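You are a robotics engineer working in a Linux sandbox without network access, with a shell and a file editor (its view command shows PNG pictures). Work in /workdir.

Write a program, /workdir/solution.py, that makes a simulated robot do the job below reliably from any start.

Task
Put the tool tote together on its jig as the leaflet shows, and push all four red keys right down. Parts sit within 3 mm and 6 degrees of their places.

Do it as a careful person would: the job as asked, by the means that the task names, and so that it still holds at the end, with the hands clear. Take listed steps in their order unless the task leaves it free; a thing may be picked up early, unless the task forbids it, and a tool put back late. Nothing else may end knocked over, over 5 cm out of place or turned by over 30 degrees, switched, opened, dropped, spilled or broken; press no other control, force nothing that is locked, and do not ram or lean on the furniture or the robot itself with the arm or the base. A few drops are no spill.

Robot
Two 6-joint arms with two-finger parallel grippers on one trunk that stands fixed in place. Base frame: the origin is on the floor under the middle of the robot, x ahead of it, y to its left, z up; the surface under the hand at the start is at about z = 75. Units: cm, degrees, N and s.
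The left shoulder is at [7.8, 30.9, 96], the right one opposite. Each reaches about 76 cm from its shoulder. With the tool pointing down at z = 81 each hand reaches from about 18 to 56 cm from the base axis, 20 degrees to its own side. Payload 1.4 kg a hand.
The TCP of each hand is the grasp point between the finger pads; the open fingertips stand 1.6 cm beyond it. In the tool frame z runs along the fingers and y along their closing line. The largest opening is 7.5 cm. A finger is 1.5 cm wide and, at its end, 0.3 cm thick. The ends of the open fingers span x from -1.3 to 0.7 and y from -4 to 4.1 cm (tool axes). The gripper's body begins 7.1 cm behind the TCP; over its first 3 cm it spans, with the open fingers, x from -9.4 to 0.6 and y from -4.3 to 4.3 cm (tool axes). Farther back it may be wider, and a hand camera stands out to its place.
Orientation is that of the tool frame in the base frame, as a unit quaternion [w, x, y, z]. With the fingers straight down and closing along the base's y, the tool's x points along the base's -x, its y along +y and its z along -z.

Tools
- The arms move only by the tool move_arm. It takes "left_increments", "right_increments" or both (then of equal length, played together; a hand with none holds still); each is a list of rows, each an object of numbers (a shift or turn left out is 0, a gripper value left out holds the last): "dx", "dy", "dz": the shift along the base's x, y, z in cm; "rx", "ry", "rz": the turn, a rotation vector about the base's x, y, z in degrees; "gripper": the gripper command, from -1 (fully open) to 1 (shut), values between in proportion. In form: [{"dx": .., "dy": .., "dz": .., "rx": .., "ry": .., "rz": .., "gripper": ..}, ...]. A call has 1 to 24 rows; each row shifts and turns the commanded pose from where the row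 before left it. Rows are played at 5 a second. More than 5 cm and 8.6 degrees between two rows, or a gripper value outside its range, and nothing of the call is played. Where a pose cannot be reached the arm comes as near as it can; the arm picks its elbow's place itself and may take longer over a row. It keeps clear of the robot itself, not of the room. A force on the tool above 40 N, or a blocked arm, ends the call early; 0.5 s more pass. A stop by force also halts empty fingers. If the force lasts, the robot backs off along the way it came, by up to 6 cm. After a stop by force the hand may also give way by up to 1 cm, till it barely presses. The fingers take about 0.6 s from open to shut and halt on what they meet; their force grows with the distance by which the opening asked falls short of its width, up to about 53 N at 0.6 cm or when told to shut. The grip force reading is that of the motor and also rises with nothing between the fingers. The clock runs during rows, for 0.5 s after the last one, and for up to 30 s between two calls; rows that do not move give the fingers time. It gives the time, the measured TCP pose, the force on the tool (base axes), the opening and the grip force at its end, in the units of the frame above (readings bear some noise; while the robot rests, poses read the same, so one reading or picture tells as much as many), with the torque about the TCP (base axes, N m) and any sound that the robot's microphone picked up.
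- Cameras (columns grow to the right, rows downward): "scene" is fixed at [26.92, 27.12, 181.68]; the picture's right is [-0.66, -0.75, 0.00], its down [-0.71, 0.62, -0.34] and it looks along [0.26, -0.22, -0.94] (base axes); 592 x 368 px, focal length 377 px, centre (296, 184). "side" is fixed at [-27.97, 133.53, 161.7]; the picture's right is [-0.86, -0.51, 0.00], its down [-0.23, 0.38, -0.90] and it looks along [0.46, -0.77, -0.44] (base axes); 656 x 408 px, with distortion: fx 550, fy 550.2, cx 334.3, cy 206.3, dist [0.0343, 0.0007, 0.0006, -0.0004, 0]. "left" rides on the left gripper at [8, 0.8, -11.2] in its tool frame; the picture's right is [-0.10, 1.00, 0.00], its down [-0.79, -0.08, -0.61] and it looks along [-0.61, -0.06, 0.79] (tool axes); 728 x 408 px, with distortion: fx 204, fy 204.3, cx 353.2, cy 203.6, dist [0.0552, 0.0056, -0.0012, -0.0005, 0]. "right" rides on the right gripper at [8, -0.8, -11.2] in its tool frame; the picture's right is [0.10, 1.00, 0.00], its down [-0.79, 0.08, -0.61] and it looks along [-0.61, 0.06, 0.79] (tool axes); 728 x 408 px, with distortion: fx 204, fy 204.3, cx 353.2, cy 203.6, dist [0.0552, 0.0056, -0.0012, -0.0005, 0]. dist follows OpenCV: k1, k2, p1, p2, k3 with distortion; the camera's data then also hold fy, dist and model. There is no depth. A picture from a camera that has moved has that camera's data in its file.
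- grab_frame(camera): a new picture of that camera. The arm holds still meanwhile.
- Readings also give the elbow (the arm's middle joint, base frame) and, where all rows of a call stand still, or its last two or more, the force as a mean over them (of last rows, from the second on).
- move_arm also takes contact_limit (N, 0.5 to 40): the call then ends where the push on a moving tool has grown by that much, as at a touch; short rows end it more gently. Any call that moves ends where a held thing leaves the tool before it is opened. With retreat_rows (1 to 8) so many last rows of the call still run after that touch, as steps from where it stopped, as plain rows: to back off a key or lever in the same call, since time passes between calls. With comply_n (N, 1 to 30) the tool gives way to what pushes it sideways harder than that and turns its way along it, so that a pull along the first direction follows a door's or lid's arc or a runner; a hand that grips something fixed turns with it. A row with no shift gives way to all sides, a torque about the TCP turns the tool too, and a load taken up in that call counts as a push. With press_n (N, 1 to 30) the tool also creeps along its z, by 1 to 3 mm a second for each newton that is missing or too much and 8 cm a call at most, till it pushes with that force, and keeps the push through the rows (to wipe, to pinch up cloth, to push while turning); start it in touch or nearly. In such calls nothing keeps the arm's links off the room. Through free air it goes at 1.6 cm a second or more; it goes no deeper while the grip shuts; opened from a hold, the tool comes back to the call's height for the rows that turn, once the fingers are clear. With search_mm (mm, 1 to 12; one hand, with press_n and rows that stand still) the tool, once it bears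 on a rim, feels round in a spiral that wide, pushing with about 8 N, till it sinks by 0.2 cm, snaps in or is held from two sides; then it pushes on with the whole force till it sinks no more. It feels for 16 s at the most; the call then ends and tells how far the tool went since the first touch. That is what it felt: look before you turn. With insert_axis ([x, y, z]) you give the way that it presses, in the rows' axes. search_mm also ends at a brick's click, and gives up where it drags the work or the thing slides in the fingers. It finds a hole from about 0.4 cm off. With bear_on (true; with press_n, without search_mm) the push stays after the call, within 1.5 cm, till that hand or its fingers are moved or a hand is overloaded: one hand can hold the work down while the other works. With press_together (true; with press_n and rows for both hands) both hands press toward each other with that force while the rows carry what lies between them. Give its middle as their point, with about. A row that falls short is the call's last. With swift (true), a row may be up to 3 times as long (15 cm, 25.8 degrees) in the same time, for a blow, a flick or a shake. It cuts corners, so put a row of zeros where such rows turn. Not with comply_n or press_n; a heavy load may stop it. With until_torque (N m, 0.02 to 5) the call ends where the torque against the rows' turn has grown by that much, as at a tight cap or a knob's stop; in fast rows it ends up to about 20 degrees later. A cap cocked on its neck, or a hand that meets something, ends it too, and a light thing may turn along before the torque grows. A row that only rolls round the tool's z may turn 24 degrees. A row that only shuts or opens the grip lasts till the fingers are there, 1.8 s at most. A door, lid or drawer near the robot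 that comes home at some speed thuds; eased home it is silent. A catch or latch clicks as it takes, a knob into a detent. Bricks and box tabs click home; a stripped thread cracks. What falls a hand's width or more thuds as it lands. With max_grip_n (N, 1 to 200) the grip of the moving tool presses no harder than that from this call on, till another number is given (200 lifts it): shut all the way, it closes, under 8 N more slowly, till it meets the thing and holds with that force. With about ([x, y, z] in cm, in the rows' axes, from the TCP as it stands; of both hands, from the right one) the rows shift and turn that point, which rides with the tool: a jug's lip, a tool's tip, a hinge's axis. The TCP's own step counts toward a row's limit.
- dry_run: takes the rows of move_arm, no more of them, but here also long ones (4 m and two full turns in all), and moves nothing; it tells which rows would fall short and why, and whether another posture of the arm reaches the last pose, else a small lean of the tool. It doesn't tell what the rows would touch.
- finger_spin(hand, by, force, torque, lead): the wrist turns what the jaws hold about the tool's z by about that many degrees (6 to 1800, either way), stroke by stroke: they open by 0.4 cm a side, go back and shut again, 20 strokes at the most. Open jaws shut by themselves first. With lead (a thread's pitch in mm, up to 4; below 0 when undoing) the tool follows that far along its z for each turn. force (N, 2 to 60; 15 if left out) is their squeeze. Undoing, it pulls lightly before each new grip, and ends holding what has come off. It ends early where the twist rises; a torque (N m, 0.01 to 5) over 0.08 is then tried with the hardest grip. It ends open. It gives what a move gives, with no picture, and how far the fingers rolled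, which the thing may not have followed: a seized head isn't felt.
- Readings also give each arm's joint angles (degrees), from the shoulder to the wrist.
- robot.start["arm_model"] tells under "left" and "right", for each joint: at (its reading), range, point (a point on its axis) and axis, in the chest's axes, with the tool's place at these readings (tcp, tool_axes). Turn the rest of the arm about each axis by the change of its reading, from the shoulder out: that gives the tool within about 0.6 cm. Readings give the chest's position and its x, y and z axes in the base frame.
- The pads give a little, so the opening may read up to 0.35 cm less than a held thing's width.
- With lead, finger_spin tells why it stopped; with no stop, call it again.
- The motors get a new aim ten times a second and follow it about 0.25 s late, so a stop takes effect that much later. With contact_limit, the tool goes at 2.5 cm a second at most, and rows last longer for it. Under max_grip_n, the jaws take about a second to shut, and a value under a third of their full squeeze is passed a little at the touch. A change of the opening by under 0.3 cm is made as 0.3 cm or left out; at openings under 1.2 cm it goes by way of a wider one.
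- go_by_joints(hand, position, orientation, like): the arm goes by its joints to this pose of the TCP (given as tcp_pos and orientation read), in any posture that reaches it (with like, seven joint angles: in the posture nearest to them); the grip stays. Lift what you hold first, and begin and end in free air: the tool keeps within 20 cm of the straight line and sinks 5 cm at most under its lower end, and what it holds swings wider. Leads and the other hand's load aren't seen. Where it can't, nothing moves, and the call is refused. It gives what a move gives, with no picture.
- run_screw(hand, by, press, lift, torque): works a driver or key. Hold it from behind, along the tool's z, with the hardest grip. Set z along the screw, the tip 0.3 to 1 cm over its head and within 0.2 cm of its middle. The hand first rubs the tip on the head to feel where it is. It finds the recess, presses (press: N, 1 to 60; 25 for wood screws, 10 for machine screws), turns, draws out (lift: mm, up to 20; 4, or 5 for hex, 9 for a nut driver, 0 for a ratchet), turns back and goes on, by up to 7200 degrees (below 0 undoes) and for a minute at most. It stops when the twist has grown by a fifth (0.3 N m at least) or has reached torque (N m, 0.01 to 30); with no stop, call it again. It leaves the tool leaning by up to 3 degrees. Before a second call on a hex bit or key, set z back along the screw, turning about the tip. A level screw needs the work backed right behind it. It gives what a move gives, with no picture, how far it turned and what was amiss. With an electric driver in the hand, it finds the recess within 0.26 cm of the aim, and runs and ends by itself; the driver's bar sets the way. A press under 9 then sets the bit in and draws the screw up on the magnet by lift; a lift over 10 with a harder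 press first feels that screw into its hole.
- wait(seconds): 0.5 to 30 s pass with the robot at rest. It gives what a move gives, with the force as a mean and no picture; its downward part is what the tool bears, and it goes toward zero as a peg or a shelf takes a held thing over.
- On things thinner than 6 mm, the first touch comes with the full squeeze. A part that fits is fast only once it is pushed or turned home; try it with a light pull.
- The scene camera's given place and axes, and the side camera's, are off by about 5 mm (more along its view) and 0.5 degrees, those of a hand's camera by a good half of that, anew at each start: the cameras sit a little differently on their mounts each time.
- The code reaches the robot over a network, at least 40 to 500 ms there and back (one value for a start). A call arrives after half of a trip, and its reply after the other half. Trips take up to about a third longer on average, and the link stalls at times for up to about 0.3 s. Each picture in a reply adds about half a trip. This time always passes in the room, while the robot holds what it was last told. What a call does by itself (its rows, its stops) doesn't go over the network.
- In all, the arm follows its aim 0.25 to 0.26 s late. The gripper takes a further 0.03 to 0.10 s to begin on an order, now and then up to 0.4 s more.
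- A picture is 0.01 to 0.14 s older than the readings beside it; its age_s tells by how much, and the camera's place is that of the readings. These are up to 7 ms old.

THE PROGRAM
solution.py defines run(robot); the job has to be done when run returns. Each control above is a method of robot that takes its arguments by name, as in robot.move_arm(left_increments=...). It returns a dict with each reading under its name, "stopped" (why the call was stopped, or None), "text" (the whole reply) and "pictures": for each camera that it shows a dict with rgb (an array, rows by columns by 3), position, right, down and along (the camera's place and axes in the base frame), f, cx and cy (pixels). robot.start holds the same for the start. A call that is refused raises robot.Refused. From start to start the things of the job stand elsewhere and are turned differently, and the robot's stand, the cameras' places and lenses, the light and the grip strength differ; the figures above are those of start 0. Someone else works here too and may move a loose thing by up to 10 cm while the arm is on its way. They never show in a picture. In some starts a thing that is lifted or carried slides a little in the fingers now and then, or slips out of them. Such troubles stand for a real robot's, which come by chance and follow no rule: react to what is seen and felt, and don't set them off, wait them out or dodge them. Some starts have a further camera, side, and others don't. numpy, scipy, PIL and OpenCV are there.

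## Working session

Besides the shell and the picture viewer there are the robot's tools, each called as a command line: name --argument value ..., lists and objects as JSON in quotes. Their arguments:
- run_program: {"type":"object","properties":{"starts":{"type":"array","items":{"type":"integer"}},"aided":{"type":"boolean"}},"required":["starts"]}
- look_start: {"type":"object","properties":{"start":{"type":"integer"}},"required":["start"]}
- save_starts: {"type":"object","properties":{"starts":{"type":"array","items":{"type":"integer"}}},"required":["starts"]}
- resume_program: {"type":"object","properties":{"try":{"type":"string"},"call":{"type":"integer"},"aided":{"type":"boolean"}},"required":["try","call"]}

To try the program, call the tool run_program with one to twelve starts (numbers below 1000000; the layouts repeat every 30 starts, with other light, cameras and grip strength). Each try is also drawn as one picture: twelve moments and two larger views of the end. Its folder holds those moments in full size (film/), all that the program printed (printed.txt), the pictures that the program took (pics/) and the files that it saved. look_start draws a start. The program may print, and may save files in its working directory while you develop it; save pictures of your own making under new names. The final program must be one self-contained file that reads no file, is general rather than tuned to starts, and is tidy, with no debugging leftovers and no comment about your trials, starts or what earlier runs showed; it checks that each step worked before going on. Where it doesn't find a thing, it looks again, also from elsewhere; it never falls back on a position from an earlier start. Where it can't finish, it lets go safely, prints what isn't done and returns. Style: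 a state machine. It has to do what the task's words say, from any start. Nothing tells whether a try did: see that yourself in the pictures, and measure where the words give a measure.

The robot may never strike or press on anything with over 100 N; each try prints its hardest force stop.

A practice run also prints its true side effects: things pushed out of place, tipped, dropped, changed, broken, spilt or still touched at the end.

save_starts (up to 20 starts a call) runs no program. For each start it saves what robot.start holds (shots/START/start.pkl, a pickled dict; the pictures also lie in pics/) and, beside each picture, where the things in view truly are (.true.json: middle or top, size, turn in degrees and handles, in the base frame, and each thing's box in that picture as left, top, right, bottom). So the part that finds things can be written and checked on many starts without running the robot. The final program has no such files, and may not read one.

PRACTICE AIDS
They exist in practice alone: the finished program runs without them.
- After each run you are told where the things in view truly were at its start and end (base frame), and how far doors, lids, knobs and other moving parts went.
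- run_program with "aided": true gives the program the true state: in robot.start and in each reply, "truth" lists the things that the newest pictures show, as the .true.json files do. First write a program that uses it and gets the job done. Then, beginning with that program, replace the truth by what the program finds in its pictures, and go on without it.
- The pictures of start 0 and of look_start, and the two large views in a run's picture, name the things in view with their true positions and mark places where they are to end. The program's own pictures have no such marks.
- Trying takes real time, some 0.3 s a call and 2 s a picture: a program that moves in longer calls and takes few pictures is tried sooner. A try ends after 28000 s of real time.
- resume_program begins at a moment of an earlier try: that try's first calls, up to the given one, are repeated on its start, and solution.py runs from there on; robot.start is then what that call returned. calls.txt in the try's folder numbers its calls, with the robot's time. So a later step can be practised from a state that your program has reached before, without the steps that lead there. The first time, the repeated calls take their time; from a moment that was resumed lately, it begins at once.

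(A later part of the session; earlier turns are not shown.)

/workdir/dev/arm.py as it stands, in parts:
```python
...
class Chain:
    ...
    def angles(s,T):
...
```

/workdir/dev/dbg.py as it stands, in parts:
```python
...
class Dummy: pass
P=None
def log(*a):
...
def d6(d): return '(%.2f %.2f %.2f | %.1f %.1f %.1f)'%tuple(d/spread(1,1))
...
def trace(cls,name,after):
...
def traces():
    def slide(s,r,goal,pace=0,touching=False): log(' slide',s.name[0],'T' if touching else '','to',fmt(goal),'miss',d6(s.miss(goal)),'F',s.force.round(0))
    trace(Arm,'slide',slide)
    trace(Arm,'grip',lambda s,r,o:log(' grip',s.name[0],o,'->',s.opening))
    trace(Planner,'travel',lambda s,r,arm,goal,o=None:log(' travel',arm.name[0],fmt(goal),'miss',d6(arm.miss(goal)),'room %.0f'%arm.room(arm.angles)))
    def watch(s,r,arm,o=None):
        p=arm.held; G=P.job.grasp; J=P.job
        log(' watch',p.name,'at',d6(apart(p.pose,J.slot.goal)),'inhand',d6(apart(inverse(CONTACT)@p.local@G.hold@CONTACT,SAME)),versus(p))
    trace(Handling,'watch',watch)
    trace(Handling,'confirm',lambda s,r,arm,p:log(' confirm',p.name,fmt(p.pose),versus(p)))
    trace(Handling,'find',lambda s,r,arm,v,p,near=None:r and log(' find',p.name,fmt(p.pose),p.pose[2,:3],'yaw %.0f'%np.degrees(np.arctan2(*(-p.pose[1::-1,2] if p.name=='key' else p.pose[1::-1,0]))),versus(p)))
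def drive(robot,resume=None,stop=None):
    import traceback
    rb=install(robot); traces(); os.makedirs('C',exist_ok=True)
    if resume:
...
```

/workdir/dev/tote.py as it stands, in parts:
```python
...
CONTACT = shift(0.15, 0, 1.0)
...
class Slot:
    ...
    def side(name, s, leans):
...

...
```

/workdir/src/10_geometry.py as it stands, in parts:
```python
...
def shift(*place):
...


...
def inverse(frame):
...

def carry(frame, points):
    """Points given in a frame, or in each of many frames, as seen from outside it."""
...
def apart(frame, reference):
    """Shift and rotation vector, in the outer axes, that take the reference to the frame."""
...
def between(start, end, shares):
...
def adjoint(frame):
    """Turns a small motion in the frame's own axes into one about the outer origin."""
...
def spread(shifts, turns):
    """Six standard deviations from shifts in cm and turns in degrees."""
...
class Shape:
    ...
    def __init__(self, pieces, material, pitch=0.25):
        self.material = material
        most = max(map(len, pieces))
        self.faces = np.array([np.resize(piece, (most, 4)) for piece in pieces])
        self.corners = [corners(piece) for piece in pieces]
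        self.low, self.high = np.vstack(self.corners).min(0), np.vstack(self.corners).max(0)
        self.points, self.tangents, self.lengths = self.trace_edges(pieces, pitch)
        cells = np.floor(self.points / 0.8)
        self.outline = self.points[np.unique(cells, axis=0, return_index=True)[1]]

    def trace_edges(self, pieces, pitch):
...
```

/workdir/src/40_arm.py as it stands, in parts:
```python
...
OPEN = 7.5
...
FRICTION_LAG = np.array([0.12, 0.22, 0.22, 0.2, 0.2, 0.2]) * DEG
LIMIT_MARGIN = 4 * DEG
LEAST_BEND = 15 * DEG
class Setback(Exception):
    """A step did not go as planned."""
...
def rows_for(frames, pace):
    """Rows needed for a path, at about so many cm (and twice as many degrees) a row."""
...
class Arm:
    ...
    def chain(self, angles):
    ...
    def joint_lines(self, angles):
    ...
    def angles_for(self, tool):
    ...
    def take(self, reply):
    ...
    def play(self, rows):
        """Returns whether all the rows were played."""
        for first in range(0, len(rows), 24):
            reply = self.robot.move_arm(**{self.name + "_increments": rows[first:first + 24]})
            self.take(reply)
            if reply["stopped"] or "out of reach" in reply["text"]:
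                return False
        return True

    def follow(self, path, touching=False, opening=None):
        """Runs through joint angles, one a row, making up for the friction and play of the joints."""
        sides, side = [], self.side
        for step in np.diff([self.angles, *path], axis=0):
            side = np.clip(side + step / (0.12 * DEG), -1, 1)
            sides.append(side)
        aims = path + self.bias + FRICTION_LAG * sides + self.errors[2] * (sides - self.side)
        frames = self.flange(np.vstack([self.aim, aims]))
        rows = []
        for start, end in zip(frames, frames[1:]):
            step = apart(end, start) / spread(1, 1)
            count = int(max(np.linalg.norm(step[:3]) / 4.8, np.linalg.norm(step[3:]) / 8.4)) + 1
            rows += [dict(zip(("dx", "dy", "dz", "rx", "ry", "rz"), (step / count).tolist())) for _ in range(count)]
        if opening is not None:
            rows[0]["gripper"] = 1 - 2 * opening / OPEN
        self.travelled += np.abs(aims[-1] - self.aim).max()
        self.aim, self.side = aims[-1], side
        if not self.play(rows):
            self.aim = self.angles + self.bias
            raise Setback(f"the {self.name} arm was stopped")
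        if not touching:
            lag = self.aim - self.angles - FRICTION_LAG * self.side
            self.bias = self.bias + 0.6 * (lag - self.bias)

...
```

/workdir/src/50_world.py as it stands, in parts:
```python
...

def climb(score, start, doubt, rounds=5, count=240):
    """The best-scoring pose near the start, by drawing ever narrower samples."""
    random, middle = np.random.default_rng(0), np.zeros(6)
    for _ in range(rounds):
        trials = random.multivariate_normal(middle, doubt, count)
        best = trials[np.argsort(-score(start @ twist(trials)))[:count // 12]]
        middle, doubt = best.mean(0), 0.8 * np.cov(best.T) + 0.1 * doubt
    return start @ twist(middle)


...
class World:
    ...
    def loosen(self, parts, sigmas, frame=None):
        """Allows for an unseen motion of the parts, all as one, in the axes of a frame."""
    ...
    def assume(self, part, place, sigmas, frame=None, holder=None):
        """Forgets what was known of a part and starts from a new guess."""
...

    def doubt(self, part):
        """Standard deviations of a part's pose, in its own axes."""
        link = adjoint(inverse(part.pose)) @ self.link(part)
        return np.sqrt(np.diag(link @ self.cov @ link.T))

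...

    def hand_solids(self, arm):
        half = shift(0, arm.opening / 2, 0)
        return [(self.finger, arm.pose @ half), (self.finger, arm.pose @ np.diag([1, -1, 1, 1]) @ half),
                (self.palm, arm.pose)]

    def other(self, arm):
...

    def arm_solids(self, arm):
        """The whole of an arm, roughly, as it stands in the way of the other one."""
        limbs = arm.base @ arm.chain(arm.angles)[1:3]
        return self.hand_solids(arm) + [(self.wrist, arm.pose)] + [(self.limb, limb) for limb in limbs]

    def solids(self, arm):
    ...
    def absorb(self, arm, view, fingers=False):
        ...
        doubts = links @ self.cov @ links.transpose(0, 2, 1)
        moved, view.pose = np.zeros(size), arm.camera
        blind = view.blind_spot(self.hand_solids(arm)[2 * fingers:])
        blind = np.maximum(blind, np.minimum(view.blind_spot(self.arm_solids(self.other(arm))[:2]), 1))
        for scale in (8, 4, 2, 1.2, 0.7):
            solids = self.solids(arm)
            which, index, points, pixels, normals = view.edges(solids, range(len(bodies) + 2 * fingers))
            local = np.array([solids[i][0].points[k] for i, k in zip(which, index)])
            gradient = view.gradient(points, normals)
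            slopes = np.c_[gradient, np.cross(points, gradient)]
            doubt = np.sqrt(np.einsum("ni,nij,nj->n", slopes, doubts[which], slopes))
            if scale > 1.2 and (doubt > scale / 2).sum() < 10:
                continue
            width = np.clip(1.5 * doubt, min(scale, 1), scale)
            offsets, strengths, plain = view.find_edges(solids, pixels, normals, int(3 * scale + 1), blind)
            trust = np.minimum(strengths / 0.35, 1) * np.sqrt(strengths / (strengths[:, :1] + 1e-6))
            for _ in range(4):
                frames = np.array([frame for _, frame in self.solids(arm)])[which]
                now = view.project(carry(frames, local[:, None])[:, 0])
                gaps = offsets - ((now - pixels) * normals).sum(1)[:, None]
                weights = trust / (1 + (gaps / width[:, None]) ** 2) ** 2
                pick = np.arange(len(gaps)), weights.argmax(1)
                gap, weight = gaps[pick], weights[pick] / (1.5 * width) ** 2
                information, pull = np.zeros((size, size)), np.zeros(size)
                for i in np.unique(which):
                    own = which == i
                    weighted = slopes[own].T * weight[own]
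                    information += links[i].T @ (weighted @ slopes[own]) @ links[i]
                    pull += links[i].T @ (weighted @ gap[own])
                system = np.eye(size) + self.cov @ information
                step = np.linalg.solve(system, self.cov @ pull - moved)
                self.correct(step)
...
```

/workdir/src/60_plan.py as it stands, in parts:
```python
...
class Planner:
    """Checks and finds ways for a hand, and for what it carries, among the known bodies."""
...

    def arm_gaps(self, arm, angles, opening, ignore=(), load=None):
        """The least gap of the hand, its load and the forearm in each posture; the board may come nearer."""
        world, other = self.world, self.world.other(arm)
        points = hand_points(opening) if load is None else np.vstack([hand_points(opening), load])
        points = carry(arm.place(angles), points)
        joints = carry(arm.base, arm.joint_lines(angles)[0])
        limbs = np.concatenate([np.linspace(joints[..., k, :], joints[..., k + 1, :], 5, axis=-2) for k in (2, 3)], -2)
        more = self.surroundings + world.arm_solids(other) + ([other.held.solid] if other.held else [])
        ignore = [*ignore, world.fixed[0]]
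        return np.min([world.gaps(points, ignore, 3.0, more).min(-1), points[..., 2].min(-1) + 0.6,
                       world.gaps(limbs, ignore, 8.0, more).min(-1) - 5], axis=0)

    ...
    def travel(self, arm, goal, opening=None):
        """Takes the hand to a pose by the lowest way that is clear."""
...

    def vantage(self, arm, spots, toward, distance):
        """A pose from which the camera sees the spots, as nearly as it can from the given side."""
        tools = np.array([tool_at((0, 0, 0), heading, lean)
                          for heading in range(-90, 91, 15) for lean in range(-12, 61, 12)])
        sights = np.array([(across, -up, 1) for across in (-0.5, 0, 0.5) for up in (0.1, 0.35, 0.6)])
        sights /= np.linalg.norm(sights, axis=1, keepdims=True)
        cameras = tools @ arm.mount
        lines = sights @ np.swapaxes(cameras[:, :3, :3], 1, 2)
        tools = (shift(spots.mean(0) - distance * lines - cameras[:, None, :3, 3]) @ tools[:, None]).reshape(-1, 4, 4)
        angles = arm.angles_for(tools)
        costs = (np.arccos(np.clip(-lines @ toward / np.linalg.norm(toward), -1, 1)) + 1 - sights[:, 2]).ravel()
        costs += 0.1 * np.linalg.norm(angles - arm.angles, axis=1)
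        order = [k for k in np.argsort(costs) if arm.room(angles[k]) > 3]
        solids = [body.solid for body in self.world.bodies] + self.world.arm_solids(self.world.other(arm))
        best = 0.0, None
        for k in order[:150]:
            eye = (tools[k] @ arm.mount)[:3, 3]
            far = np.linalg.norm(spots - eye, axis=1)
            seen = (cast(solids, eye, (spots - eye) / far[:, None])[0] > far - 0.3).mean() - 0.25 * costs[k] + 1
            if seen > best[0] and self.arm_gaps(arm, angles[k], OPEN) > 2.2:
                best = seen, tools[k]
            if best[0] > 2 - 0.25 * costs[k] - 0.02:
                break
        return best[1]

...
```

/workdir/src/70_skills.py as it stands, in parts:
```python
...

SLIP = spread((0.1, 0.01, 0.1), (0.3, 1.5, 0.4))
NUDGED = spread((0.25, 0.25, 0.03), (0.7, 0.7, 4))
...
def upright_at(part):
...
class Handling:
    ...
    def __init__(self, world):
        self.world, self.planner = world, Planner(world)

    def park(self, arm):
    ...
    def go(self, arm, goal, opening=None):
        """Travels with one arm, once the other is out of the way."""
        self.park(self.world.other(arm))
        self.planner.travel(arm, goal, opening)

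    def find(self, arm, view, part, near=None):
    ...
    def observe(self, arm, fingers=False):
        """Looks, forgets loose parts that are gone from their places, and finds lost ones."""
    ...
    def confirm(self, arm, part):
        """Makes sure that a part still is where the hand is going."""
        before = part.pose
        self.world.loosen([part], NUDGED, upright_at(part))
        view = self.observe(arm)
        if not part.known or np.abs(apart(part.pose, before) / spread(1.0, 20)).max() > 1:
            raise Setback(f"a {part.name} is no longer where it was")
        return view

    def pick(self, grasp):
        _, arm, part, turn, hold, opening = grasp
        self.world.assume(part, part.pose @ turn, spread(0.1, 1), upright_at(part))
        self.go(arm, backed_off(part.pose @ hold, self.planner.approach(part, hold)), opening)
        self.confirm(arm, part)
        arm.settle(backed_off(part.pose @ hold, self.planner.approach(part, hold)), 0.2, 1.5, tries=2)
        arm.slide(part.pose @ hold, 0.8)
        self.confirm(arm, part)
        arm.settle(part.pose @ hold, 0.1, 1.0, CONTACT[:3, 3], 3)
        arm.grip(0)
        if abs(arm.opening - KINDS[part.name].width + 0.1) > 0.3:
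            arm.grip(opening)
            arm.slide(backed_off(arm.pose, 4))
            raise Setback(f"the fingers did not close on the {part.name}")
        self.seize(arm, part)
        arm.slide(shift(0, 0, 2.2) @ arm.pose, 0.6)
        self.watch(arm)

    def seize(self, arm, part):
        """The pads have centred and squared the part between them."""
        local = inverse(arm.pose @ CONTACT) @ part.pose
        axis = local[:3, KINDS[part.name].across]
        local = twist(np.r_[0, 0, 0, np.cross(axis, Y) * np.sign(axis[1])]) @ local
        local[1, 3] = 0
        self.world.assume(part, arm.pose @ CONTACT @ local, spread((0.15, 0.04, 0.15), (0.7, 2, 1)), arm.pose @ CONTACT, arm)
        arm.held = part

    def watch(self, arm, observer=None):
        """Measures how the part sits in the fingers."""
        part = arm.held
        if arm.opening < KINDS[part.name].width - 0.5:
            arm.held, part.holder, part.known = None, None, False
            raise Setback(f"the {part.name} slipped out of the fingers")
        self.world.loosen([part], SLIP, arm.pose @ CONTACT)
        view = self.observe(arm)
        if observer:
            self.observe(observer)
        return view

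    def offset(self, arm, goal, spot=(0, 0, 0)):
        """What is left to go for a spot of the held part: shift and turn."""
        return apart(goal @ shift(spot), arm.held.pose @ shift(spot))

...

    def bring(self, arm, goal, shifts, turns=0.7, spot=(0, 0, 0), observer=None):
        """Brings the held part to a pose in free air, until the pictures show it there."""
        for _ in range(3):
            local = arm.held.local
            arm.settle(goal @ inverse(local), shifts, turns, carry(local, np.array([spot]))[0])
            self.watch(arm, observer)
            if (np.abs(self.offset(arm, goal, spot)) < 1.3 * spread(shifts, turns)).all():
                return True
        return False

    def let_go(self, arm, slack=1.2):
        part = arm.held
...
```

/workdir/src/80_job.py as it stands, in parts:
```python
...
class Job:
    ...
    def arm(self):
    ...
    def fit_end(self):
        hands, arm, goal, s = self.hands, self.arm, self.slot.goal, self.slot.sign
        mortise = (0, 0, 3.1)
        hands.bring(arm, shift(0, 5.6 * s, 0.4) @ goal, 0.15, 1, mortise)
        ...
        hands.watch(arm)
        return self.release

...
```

View /workdir/v/a.png

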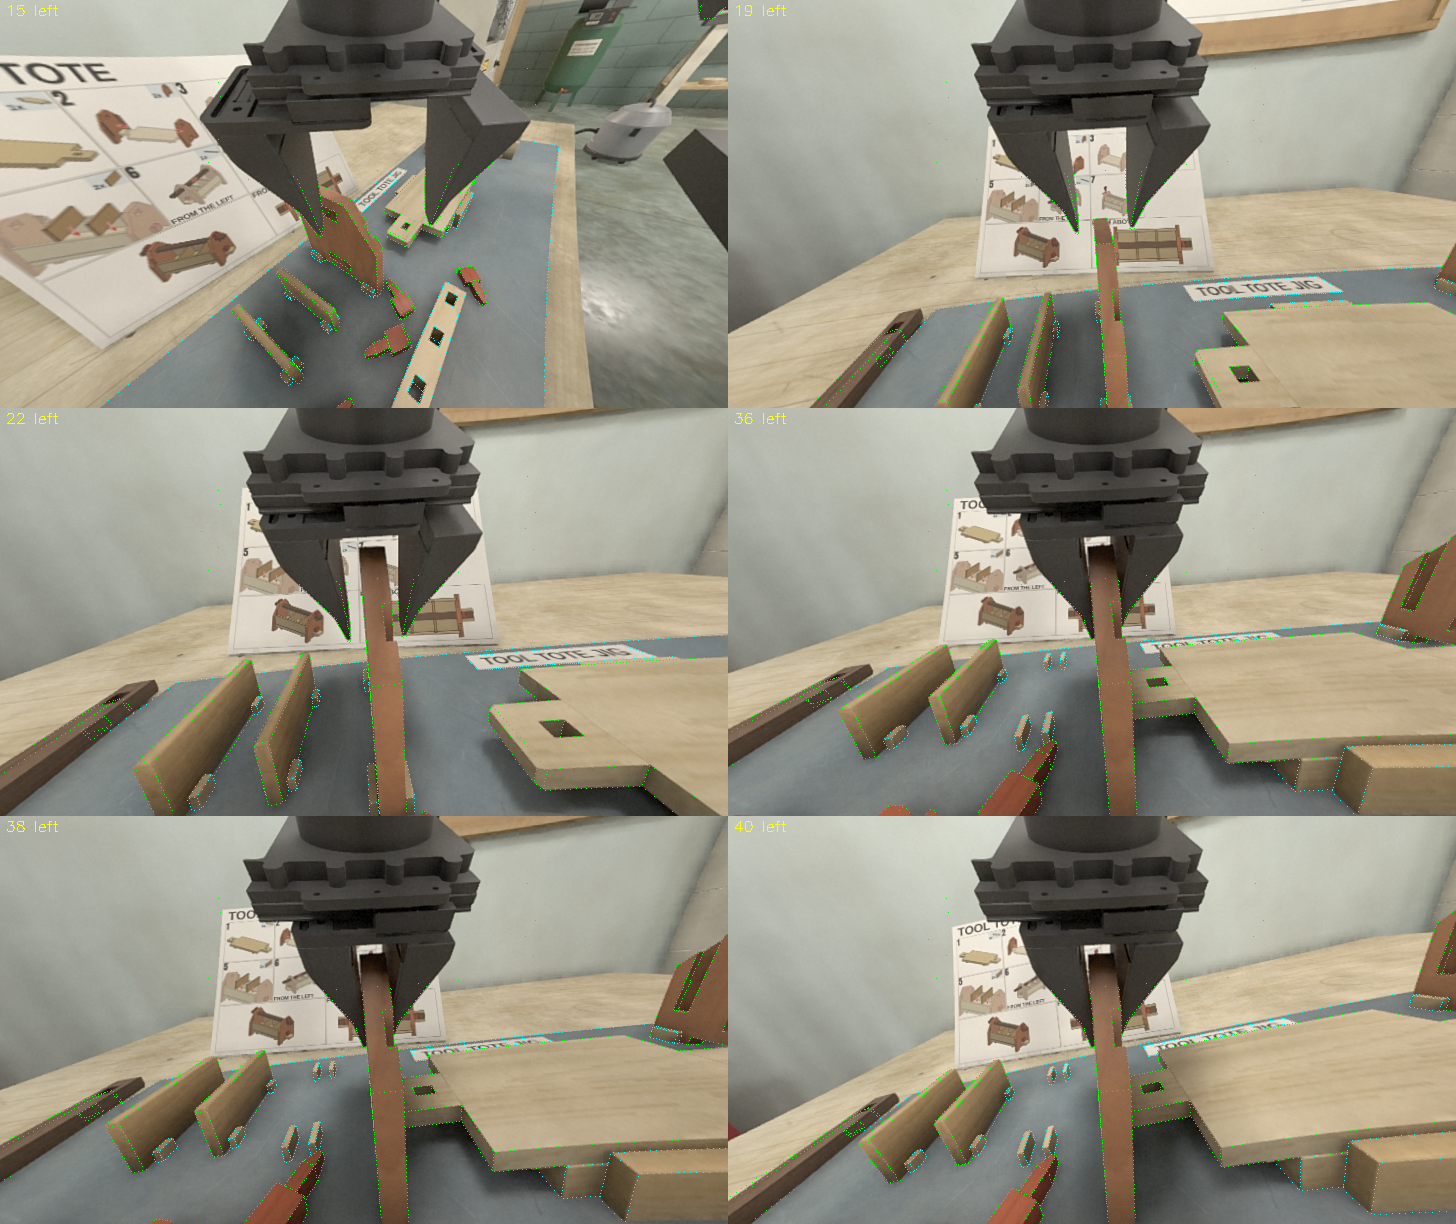

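```bash
cd /workdir
python - <<'E'
import re
def sub(f,a,b,n=1):
    s=open(f).read(); assert a in s,(f,a); open(f,'w').write(s.replace(a,b) if n==0 else s.replace(a,b,n))
g='src/10_geometry.py'
sub(g,"self.points, self.tangents, self.lengths = self.trace_edges(pieces, pitch)","self.points, self.tangents, self.lengths = self.trace_edges(pieces, pitch)\n        feet = self.points - (self.points * self.tangents).sum(1, keepdims=True) * self.tangents\n        self.lines = np.unique(np.c_[feet, np.abs(self.tangents)].round(3) + 0.0, axis=0, return_inverse=True)[1]")
w='src/50_world.py'
sub(w,"""            gradient = view.gradient(points, normals)
""","""            lines = np.unique([(i, solids[i][0].lines[k]) for i, k in zip(which, index)], axis=0, return_inverse=True)[1]
            gradient = view.gradient(points, normals)
""")
sub(w,"""                information, pull =""","""                weight /= 1 + LINE_ERROR ** 2 * np.bincount(lines, weight)[lines]
                information, pull =""")
sub(w,"def climb(","# Pixels by which a whole straight edge may seem to lie off its place.\nLINE_ERROR = 0.3\n\n\ndef climb(")
sub(w,'''    def hand_solids(self, arm):
        half = shift(0, arm.opening / 2, 0)
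        return [(self.finger, arm.pose @ half), (self.finger, arm.pose @ np.diag([1, -1, 1, 1]) @ half),
                (self.palm, arm.pose)]
''','''    def hand_solids(self, arm, tool=None):
        tool, half = arm.pose if tool is None else tool, shift(0, arm.opening / 2, 0)
        return [(self.finger, tool @ half), (self.finger, tool @ np.diag([1, -1, 1, 1]) @ half), (self.palm, tool)]
''')
sub(w,'''    def arm_solids(self, arm):
        """The whole of an arm, roughly, as it stands in the way of the other one."""
        limbs = arm.base @ arm.chain(arm.angles)[1:3]
        return self.hand_solids(arm) + [(self.wrist, arm.pose)] + [(self.limb, limb) for limb in limbs]
''','''    def arm_solids(self, arm, tool=None):
        """The whole of an arm, roughly, as it stands in the way of the other one."""
        tool = arm.pose if tool is None else tool
        limbs = arm.base @ arm.chain(arm.angles_for(tool))[1:3]
        return self.hand_solids(arm, tool) + [(self.wrist, tool)] + [(self.limb, limb) for limb in limbs]
''')
sub(w,'''    def doubt(self, part):''','''    def relabel(self, part, turn):
        """Describes a part by a turn that leaves it the same."""
        change = np.eye(len(self.cov))
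        change[np.ix_(part.block, part.block)] = adjoint(inverse(turn))
        part.local, self.cov = part.local @ turn, change @ self.cov @ change.T

    def doubt(self, part):''')
p='src/60_plan.py'
sub(p,"def arm_gaps(self, arm, angles, opening, ignore=(), load=None):","def arm_gaps(self, arm, angles, opening, ignore=(), load=None, more=()):")
sub(p,"more = self.surroundings + world.arm_solids(other) + ([other.held.solid] if other.held else [])","more = [*more, *self.surroundings, *world.arm_solids(other), *([other.held.solid] if other.held else [])]")
sub(p,'''    def vantage(self, arm, spots, toward, distance):
        """A pose from which the camera sees the spots, as nearly as it can from the given side."""''','''    def vantage(self, arm, spots, toward, distance, busy=()):
        """A pose from which the camera sees the spots, as nearly as it can from the given side,
        and clear of the poses that the other hand is about to take."""''')
sub(p,'''        solids = [body.solid for body in self.world.bodies] + self.world.arm_solids(self.world.other(arm))
''','''        other = self.world.other(arm)
        solids = [body.solid for body in self.world.bodies] + self.world.arm_solids(other)
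        more = [solid for tool in busy for solid in [*self.world.arm_solids(other, tool),
                                                     (other.held.shape, tool @ other.held.local)]]
''')
sub(p,"self.arm_gaps(arm, angles[k], OPEN) > 2.2","self.arm_gaps(arm, angles[k], OPEN, more=more) > 2.5")
a='src/40_arm.py'
sub(a,"LIMIT_MARGIN =","STIFFNESS = np.array([80, 80, 80, 20, 12, 12]) * 100.0\nLIMIT_MARGIN =")
sub(a,'''        """Returns whether all the rows were played."""''','''        """Returns why not all the rows were played, if so."""''')
sub(a,'''            if reply["stopped"] or "out of reach" in reply["text"]:
                return False
        return True
''','''            if reply["stopped"] or "out of reach" in reply["text"]:
                return reply["stopped"] or "out of reach"
        return None
''')
sub(a,'''    def follow(self, path, touching=False, opening=None):''','''    def give(self, force, spot):
        """How far the soft joints give when the hand exerts a force at a place."""
        points, axes = self.joint_lines(self.angles)
        points, axes = carry(self.base, points), axes @ self.base[:3, :3].T
        return np.cross(axes, spot - points) @ force / STIFFNESS

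    def follow(self, path, touching=False, opening=None, lead=0.0):''')
sub(a,"aims = path + self.bias +","aims = path + lead + self.bias +")
sub(a,'''        if not self.play(rows):
            self.aim = self.angles + self.bias
            raise Setback(f"the {self.name} arm was stopped")
''','''        reason = self.play(rows)
        if reason:
            self.aim = self.angles.copy()
            raise Setback(f"the {self.name} arm was stopped: {reason}")
''')
k='src/70_skills.py'
sub(k,"SLIP = spread((0.1, 0.01, 0.1), (0.3, 1.5, 0.4))","SLIP = spread((0.06, 0.01, 0.06), (0.2, 0.8, 0.3))")
sub(k,'''        self.world, self.planner = world, Planner(world)
''','''        self.world, self.planner, self.observer = world, Planner(world), None
''')
sub(k,'''        self.park(self.world.other(arm))
        self.planner.travel(arm, goal, opening)
''','''        self.observer = None
        self.park(self.world.other(arm))
        self.planner.travel(arm, goal, opening)

    def post_observer(self, arm, way, spots, toward, distance):
        """Brings the idle hand to where its camera sees the other one at work."""
        observer = self.world.other(arm)
        tool = self.planner.vantage(observer, np.array(spots, float), np.array(toward), distance,
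                                    way @ inverse(arm.held.local))
        if tool is not None:
            self.planner.travel(observer, tool, OPEN)
            self.observer = observer
''')
sub(k,'''        self.world.loosen([part], NUDGED, upright_at(part))
        view = self.observe(arm)
''','''        self.world.loosen([part], 0.1 * NUDGED, upright_at(part))
        view = self.observe(arm)
''')
sub(k,"self.world.assume(part, part.pose @ turn, spread(0.1, 1), upright_at(part))","self.world.relabel(part, turn)")
sub(k,"spread((0.15, 0.04, 0.15), (0.7, 2, 1))","spread((0.05, 0.04, 0.05), (0.5, 0.5, 0.7))")
sub(k,'''    def watch(self, arm, observer=None):''','''    def watch(self, arm):''')
sub(k,'''        self.world.loosen([part], SLIP, arm.pose @ CONTACT)
        view = self.observe(arm)
        if observer:
            self.observe(observer)
        return view
''','''        self.world.loosen([part], SLIP * (1 if self.observer else 0.3), arm.pose @ CONTACT)
        if self.observer:
            self.observe(self.observer)
        return self.observe(arm)
''')
sub(k,"spot=(0, 0, 0), observer=None):","spot=(0, 0, 0)):")
sub(k,"self.watch(arm, observer)","self.watch(arm)")
sub(k,'''    def let_go(''','''    def stroke(self, arm, start, end, spot, force=0.0, wiggle=None):
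        """Moves the held part from one pose to another, while in touch, and wiggles a spot of it if asked."""
        count = 12 if wiggle is not None else rows_for([start, end], 0.25) + 1
        frames = between(start, end, np.minimum(np.arange(1, count + 1) / (count - 1), 1))
        if wiggle is not None:
            phase = np.arange(1, count + 1) / count * 2 * np.pi
            steps = np.outer(np.sin(2 * phase), wiggle[0]) + np.outer(np.sin(3 * phase), wiggle[1])
            frames = shift(steps) @ frames
        place = carry(arm.held.pose, np.array([spot]))[0]
        arm.follow(arm.angles_for(frames @ inverse(arm.held.local)), True, lead=arm.give(force * np.ones(3), place))

    def insert(self, arm, goal, way, spot, depth, stride, most, wiggle):
        """Slides the held part along a way until a spot of it is within a depth of its goal.

        Where it sticks, the push grows up to the most and the part is wiggled. Returns whether it got there.
        """
        force, left = 0.0, self.offset(arm, goal, spot)[:3] @ way
        while left > depth:
            step = min(left - depth + 0.15, stride)
            self.stroke(arm, shift(-left * way) @ goal, shift((step - left) * way) @ goal, spot, force * way,
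                        wiggle if force else None)
            before, left = left, self.offset(arm, goal, spot)[:3] @ way
            if before - left > 0.4 * step:
                force = max(force - 1.0, 0)
            elif force < most:
                force += 1.0
            else:
                return False
        return True

    def let_go(''')
j='src/80_job.py'
s=open(j).read(); i=s.index("        mortise = (0, 0, 3.1)"); e=s.index("        return self.release")
s=s[:i]+'''        mortise, inward, wiggle = (0, 0, 3.1), -s * Y, (0.2 * X, 0.15 * Z)
        hands.post_observer(arm, self.slot.way, [(x, 15.2 * s, z) for x in (-4, 0, 4) for z in (4, 9)], (-0.4, -s, 0.7), 20)
        hands.watch(arm)
        hands.bring(arm, shift(0, 5.6 * s, 0.4) @ goal, 0.15, 1, mortise)
        hands.bring(arm, shift(0, 5.3 * s, 0.04) @ goal, (0.08, 0.15, 0.06), 0.7, mortise)
        for depth in (4.2, 2.0, 0.05):
            entered = hands.insert(arm, shift(0, 0, 0.03) @ goal, inward, mortise, depth, 0.6, 3, wiggle)
            hands.watch(arm)
'''+s[e:]
open(j,'w').write(s)
d='dev/dbg.py'
sub(d,"    trace(Handling,'watch',watch)\n","""    trace(Handling,'watch',watch)
    trace(Handling,'stroke',lambda s,r,arm,a,b,spot,force=0,wiggle=None:log(' stroke f',np.round(force,1),'W' if wiggle is not None else '','to',d6(apart(b@shift(spot),P.job.slot.goal@shift(spot)))[:18],'at',d6(-s.offset(arm,P.job.slot.goal,spot)),'F',arm.force.round(0)))
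    def follow(s,r,*a,**k):
        with open('K.pkl','ab') as f: pickle.dump((s.name,s.angles,s.aim,s.force,P.last[s.name+'_ft_torque'],s.side,s.bias,s.held and s.held.name,a[1:],a[0]),f)
    trace(Arm,'follow',follow)
""")
E
python dev/build.py; cat > r.sh <<'E'
#!/bin/bash
# r.sh RUN CALL 'stop expression'  -> writes the dev stub
cd /workdir; python dev/build.py
R=None; [ "$1" != "-" ] && R="('$1',$2)"
cat > solution.py <<F
import os; os.environ['OMP_NUM_THREADS']='1'; os.environ['OPENBLAS_NUM_THREADS']='1'
import sys; sys.path.insert(0,'/workdir/dev')
from dbg import *
def run(robot):
    drive(robot,$R,lambda j,s:${3:-False})
F
python -c "
import sys; sys.path.insert(0,'dev')
import dbg"
E
chmod +x r.sh; ./r.sh - - "s=='fetch' and j.slot.kind=='key'"; head -20 runs/012*/calls.txt | cut -c1-150
```

```text
1 2.2 s move_arm
2 5.6 s move_arm
3 5.7 s grab_frame
4 9.2 s move_arm
5 9.3 s grab_frame
6 11.8 s move_arm
7 11.8 s grab_frame
8 16.7 s move_arm
9 22.1 s move_arm
10 22.2 s grab_frame
11 25.2 s move_arm
12 25.3 s grab_frame
13 25.9 s grab_frame
14 32.9 s move_arm
15 33.0 s grab_frame
16 36.0 s move_arm
17 36.1 s grab_frame
18 38.2 s move_arm
19 38.3 s grab_frame
20 39.6 s move_arm
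```

run_program --starts '[0]' --aided true

```text
start 0: the program ran to its end; ended at 137 s after 97 calls; force stops 0; side effects: none; picture: runs/013_start0/film.png
truly, at the start (base frame, cm): tote end middle [56.5, -29.2, 83.4], turned -90.0 degrees; tote handle middle [50.5, 38.5, 76.9], turned -172.0 degrees; tote end middle [56.5, 15.2, 83.4], turned 90.0 degrees; tenon key middle [46.9, 28.2, 76.8], turned -107.0 degrees; tote side middle [51.5, -37.0, 78.6], turned 0.0 degrees; tenon key middle [45.8, 20.2, 76.8], turned 57.0 degrees; tote side middle [51.5, -43.0, 78.6], turned 180.0 degrees; tenon key middle [47.5, 14.7, 76.8], turned -30.0 degrees; tote divider middle [56.5, 22.0, 78.5], turned 0.0 degrees; tenon key middle [39.6, 7.3, 76.8], turned 135.0 degrees; tote divider middle [56.5, 27.5, 78.5], turned 0.0 degrees; tote bottom middle [51.5, -7.0, 78.7], turned -90.0 degrees; tool tote jig board middle [49.0, -7.0, 77.2], turned -90.0 degrees
truly, at the end (base frame, cm): tote end middle [51.5, -17.6, 83.4], turned -90.0 degrees; tote handle middle [50.5, 38.5, 76.9], turned -172.0 degrees; tote end middle [51.5, 3.8, 83.4], turned 90.0 degrees; tenon key middle [46.9, 28.2, 76.8], turned -106.0 degrees; tote side middle [51.5, -37.0, 78.6], turned 0.0 degrees; tenon key middle [45.8, 20.2, 76.8], turned 56.0 degrees; tote side middle [51.5, -43.0, 78.6], turned -180.0 degrees; tenon key middle [47.5, 14.7, 76.8], turned -29.0 degrees; tote divider middle [56.5, 22.0, 78.5], turned 0.0 degrees; tenon key middle [39.6, 7.3, 76.8], turned 134.0 degrees; tote divider middle [56.5, 27.5, 78.5], turned 0.0 degrees; tote bottom middle [51.5, -6.9, 78.7], turned -90.0 degrees; tool tote jig board middle [49.0, -7.0, 77.2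], turned -90.0 degrees
```

```bash
cd /workdir && grep -v "look " runs/013*/log.txt | cut -c1-170 | tail -n +14
```

```text
[16]  travel l (-7.00 19.00 18.00) miss (0.08 -0.09 0.06 | -0.1 -0.2 -0.0) room 17
[17] == next_slot None t=36
[17] == fetch left end t=36
[18]  travel l (1.76 22.20 17.65) miss (0.14 -0.30 0.15 | -0.3 -0.0 0.1) room 51
[19]  confirm end (5.01 22.17 -0.00) true(5.0 22.2 7.3 y90 t0) est-true(-0.00 -0.02 -0.00)
[20]  slide l  to (1.76 22.20 17.65) miss (-0.10 -0.11 -0.16 | 0.1 0.3 -0.1) F [-3.  1. -0.]
[21]  slide l  to (3.74 22.19 9.90) miss (-0.06 0.09 -0.10 | 0.3 -0.2 0.1) F [-0.  0.  0.]
[22]  confirm end (5.00 22.19 0.00) true(5.0 22.2 7.3 y90 t0) est-true(-0.01 -0.00 0.00)
[23]  slide l  to (3.74 22.21 9.90) miss (-0.02 -0.08 0.12 | -0.2 -0.1 -0.2) F [ 1. -1. -2.]
[24]  slide l  to (3.74 22.21 9.90) miss (0.04 0.06 0.10 | 0.1 -0.1 0.3) F [ 2. -1. -0.]
[25]  slide l  to (3.74 22.21 9.90) miss (0.05 0.04 0.01 | -0.2 0.1 -0.1) F [ 1. -1. -0.]
[26]  grip l 0 -> 1.37
[27]  slide l  to (3.70 22.18 12.10) miss (0.42 -0.09 0.76 | -0.1 -1.5 -0.0) F [-0. -1. -2.]
[28]  watch end at (4.26 11.55 1.31 | -0.1 1.6 0.1) inhand (-0.02 -0.02 0.01 | 0.2 0.2 0.2) true(4.5 22.3 8.6 y90 t2) est-true(-0.04 -0.03 0.01)
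[28] == carry_over left end t=48
[31]  travel l (-1.28 16.31 12.30) miss (-0.15 -0.20 -0.28 | 0.3 0.4 -0.4) room 60
[32]  watch end at (0.18 5.68 2.76 | -0.3 -0.3 0.2) inhand (-0.02 -0.02 0.01 | 0.2 0.2 0.2) true(0.2 16.4 10.1 y90 t1) est-true(-0.06 0.01 -0.04)
[32] == fit_end left end t=52
[33]  watch end at (0.17 5.68 2.76 | -0.3 -0.3 0.2) inhand (-0.01 -0.02 0.00 | 0.3 0.3 0.2) true(0.2 16.4 10.1 y90 t1) est-true(-0.07 0.01 -0.04)
[34]  slide l  to (-1.27 16.32 10.30) miss (0.11 -0.15 -0.04 | -0.1 -0.2 -0.2) F [-0. -0.  2.]
[35]  slide l  to (-1.27 16.32 10.30) miss (0.02 0.07 0.02 | -0.1 -0.1 -0.0) F [-3.  1. -1.]
[36]  watch end at (-0.01 5.67 0.36 | 0.1 0.2 0.2) inhand (-0.00 -0.02 -0.00 | 0.2 0.3 0.2) true(0.0 16.4 7.7 y90 t0) est-true(0.01 -0.05 -0.04)
[37]  slide l  to (-1.25 16.01 9.94) miss (-0.06 0.01 -0.04 | 0.1 0.1 -0.1) F [-2.  0.  0.]
[38]  watch end at (0.07 5.29 0.08 | -0.1 -0.1 0.1) inhand (0.01 -0.02 -0.01 | 0.2 0.3 0.2) true(0.1 16.0 7.4 y90 t0) est-true(-0.04 -0.00 -0.02)
[39]  stroke f [-0. -0. -0.]  to (0.00 4.69 0.03 |  at (0.02 4.71 0.05 | -0.0 -0.1 -0.1) F [ 0.  1. -1.]
[40]  stroke f [-0. -0. -0.]  to (0.00 4.11 0.03 |  at (-0.07 4.53 -0.01 | 0.8 0.2 0.2) F [-1.  2. -2.]
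[41]  stroke f [-0. -1. -0.] W to (0.00 4.05 0.03 |  at (-0.08 3.49 -0.05 | -0.6 0.1 -0.5) F [ 0.  0. -0.]
[42]  watch end at (-0.06 3.51 -0.02 | -0.6 0.1 -0.5) inhand (0.02 -0.02 -0.02 | 0.2 0.3 0.2) true(0.0 14.3 7.3 y90 t1) est-true(-0.04 -0.02 -0.02)
[43]  stroke f [-0. -0. -0.]  to (0.00 2.94 0.03 |  at (0.02 3.12 -0.03 | 0.5 -0.1 -0.2) F [-2.  2. -2.]
[44]  stroke f [-0. -0. -0.]  to (0.00 2.52 0.03 |  at (0.00 2.60 -0.02 | 0.2 0.1 -0.4) F [-1.  1. -1.]
[45]  stroke f [-0. -0. -0.]  to (0.00 2.00 0.03 |  at (-0.03 1.97 -0.01 | 0.1 0.1 -0.4) F [-2.  2. -0.]
[46]  watch end at (-0.05 1.95 -0.02 | 0.0 0.1 -0.4) inhand (0.02 -0.02 -0.02 | 0.2 0.4 0.2) true(0.0 12.7 7.3 y90 t0) est-true(-0.03 -0.05 -0.02)
[47]  stroke f [-0. -0. -0.]  to (0.00 1.35 0.03 |  at (-0.03 1.38 -0.01 | 0.0 0.1 -0.4) F [ 1. -1. -1.]
[48]  stroke f [-0. -0. -0.]  to (0.00 0.78 0.03 |  at (0.02 0.95 -0.05 | 0.3 0.2 -0.4) F [-2.  2. -1.]
[49]  stroke f [-0. -0. -0.]  to (0.00 0.35 0.03 |  at (0.01 0.44 -0.06 | 0.2 0.2 -0.3) F [-1.  1. -1.]
[50]  stroke f [-0. -0. -0.]  to (0.00 -0.10 0.03 | at (-0.02 -0.02 -0.03 | 0.1 0.1 -0.4) F [-2.  2. -1.]
[51]  watch end at (-0.05 -0.04 -0.02 | 0.1 0.1 -0.4) inhand (0.03 -0.02 -0.03 | 0.2 0.4 0.2) true(0.0 10.7 7.3 y90 t0) est-true(-0.03 -0.05 -0.02)
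[51] == release left end t=75
[52]  grip l 2.5999999999999996 -> 2.55
[53]  slide l  to (-1.82 10.41 14.06) miss (-0.45 0.30 -0.28 | 0.2 0.8 0.2) F [-2.  2. -2.]
[54] == next_slot left end t=79
[54] == fetch right end t=79
[57]  travel l (-27.68 56.77 26.93) miss (-0.03 0.01 0.14 | 0.1 0.1 0.1) room 6
[59]  travel r (1.76 -22.23 17.64) miss (-0.04 -0.02 -0.05 | 0.0 0.2 -0.1) room 53
[60]  confirm end (5.00 -22.20 -0.01) true(5.0 -22.2 7.3 y-90 t0) est-true(-0.01 0.00 -0.01)
[61]  slide r  to (3.74 -22.20 9.90) miss (0.06 -0.09 -0.10 | -0.1 0.1 -0.0) F [1. 0. 0.]
[62]  confirm end (4.98 -22.18 -0.01) true(5.0 -22.2 7.3 y-90 t0) est-true(-0.03 0.02 -0.01)
[63]  slide r  to (3.72 -22.18 9.90) miss (0.07 0.07 0.10 | 0.0 -0.3 0.2) F [ 3.  0. -0.]
[64]  grip r 0 -> 1.37
[65]  slide r  to (3.71 -22.27 12.01) miss (0.49 -0.03 0.84 | 0.1 -1.5 -0.1) F [-1. -0. -5.]
[66]  watch end at (4.16 -11.52 1.23 | -0.7 1.6 0.3) inhand (-0.06 -0.00 -0.07 | 0.6 -0.1 -0.2) true(4.4 -22.2 8.5 y-90 t2) est-true(-0.04 0.08 0.02)
[66] == carry_over right end t=100
[69]  travel r (-1.26 -16.31 12.22) miss (0.01 0.08 -0.03 | 0.1 0.0 -0.1) room 65
[70]  watch end at (0.08 -5.68 2.47 | -0.1 -0.2 0.1) inhand (-0.06 -0.00 -0.07 | 0.6 -0.1 -0.1) true(0.1 -16.4 9.8 y-90 t0) est-true(-0.05 0.03 -0.03)
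[70] == fit_end right end t=105
[71]  watch end at (0.08 -5.68 2.47 | -0.1 -0.2 0.1) inhand (-0.07 -0.01 -0.07 | 0.6 -0.1 -0.1) true(0.1 -16.4 9.8 y-90 t0) est-true(-0.05 0.03 -0.03)
[72]  slide r  to (-1.26 -16.30 10.21) miss (0.07 0.08 0.03 | -0.1 0.2 0.3) F [ 5.  1. -0.]
[73]  watch end at (-0.08 -5.64 0.36 | 0.1 -0.1 -0.3) inhand (-0.06 -0.01 -0.07 | 0.6 -0.1 -0.1) true(-0.1 -16.4 7.7 y-90 t0) est-true(0.01 0.04 -0.04)
[74]  slide r  to (-1.26 -16.00 9.85) miss (-0.04 0.01 -0.08 | -0.0 -0.1 0.1) F [-2. -1. -1.]
[75]  slide r  to (-1.26 -16.00 9.85) miss (0.02 -0.01 -0.02 | -0.0 0.0 -0.3) F [2. 0. 0.]
[76]  watch end at (-0.02 -5.39 0.07 | -0.0 0.1 0.2) inhand (-0.06 -0.01 -0.08 | 0.6 -0.0 -0.1) true(0.0 -16.1 7.4 y-90 t0) est-true(-0.01 0.02 -0.03)
[77]  stroke f [0. 0. 0.]  to (0.00 -4.79 0.03 | at (0.02 -4.88 0.10 | -0.2 0.1 -0.1) F [-2. -1. -2.]
[78]  stroke f [0. 0. 0.]  to (0.00 -4.28 0.03 | at (-0.06 -4.50 -0.02 | -0.4 0.3 -0.2) F [-3. -2. -0.]
[79]  stroke f [0. 0. 0.]  to (0.00 -4.05 0.03 | at (-0.03 -4.10 -0.02 | -0.2 0.1 -0.1) F [-3. -1. -2.]
[80]  watch end at (-0.05 -4.16 -0.00 | -0.3 0.1 -0.1) inhand (-0.06 -0.01 -0.08 | 0.7 0.1 -0.1) true(0.0 -14.8 7.3 y-90 t0) est-true(-0.04 -0.03 -0.00)
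[81]  stroke f [0. 0. 0.]  to (0.00 -3.55 0.03 | at (-0.02 -3.67 0.00 | -0.3 0.3 -0.2) F [-2.  0. -2.]
[82]  stroke f [0. 0. 0.]  to (0.00 -3.07 0.03 | at (-0.05 -3.23 -0.02 | -0.2 0.3 -0.0) F [-7. -2. -2.]
[83]  stroke f [0. 0. 0.]  to (0.00 -2.63 0.03 | at (-0.01 -2.77 -0.02 | -0.2 0.3 -0.1) F [-2. -1. -1.]
[84]  stroke f [0. 0. 0.]  to (0.00 -2.17 0.03 | at (-0.06 -2.37 -0.01 | -0.2 0.3 -0.0) F [-2. -1. -2.]
[85]  stroke f [0. 0. 0.]  to (0.00 -1.85 0.03 | at (-0.03 -2.07 -0.01 | -0.3 0.2 -0.0) F [-3. -1. -2.]
[86]  stroke f [0. 0. 0.]  to (0.00 -1.85 0.03 | at (-0.03 -1.95 0.01 | -0.3 0.1 -0.0) F [ 2.  1. -1.]
[87]  watch end at (-0.03 -1.96 0.00 | -0.3 0.2 -0.0) inhand (-0.07 -0.01 -0.09 | 0.6 0.1 -0.1) true(0.1 -12.6 7.3 y-90 t0) est-true(-0.11 -0.03 0.00)
[88]  stroke f [0. 0. 0.]  to (0.00 -1.34 0.03 | at (-0.07 -1.49 -0.02 | -0.2 0.3 0.0) F [-1. -0. -2.]
[89]  stroke f [0. 0. 0.]  to (0.00 -0.89 0.03 | at (-0.06 -1.06 -0.00 | -0.2 0.2 0.0) F [-0. -1. -1.]
[90]  stroke f [0. 0. 0.]  to (0.00 -0.46 0.03 | at (-0.12 -0.65 -0.03 | -0.2 0.3 0.1) F [-1. -1. -1.]
[91]  stroke f [0. 0. 0.]  to (0.00 -0.05 0.03 | at (-0.09 -0.28 -0.04 | -0.2 0.3 0.1) F [ 0. -0. -0.]
[92]  stroke f [0. 0. 0.]  to (0.00 0.10 0.03 |  at (-0.03 -0.13 -0.01 | -0.2 0.3 0.1) F [-2. -1. -2.]
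[93]  stroke f [0. 1. 0.] W to (0.00 0.10 0.03 |  at (-0.19 0.17 -0.05 | -0.2 0.4 0.1) F [-1. -1. -1.]
[94]  watch end at (-0.08 0.05 -0.01 | -0.2 0.3 -0.0) inhand (-0.08 -0.01 -0.09 | 0.6 0.2 -0.1) true(0.0 -10.6 7.3 y-90 t0) est-true(-0.04 -0.03 -0.01)
[94] == release right end t=134
[95]  grip r 2.5999999999999996 -> 2.55
[96]  slide r  to (-1.87 -10.37 14.08) miss (-0.51 -0.00 -0.47 | -0.3 1.3 -0.1) F [ 0.  0. -1.]
[97] == next_slot right end t=137
[97] == fetch left key of the bottom t=137
```

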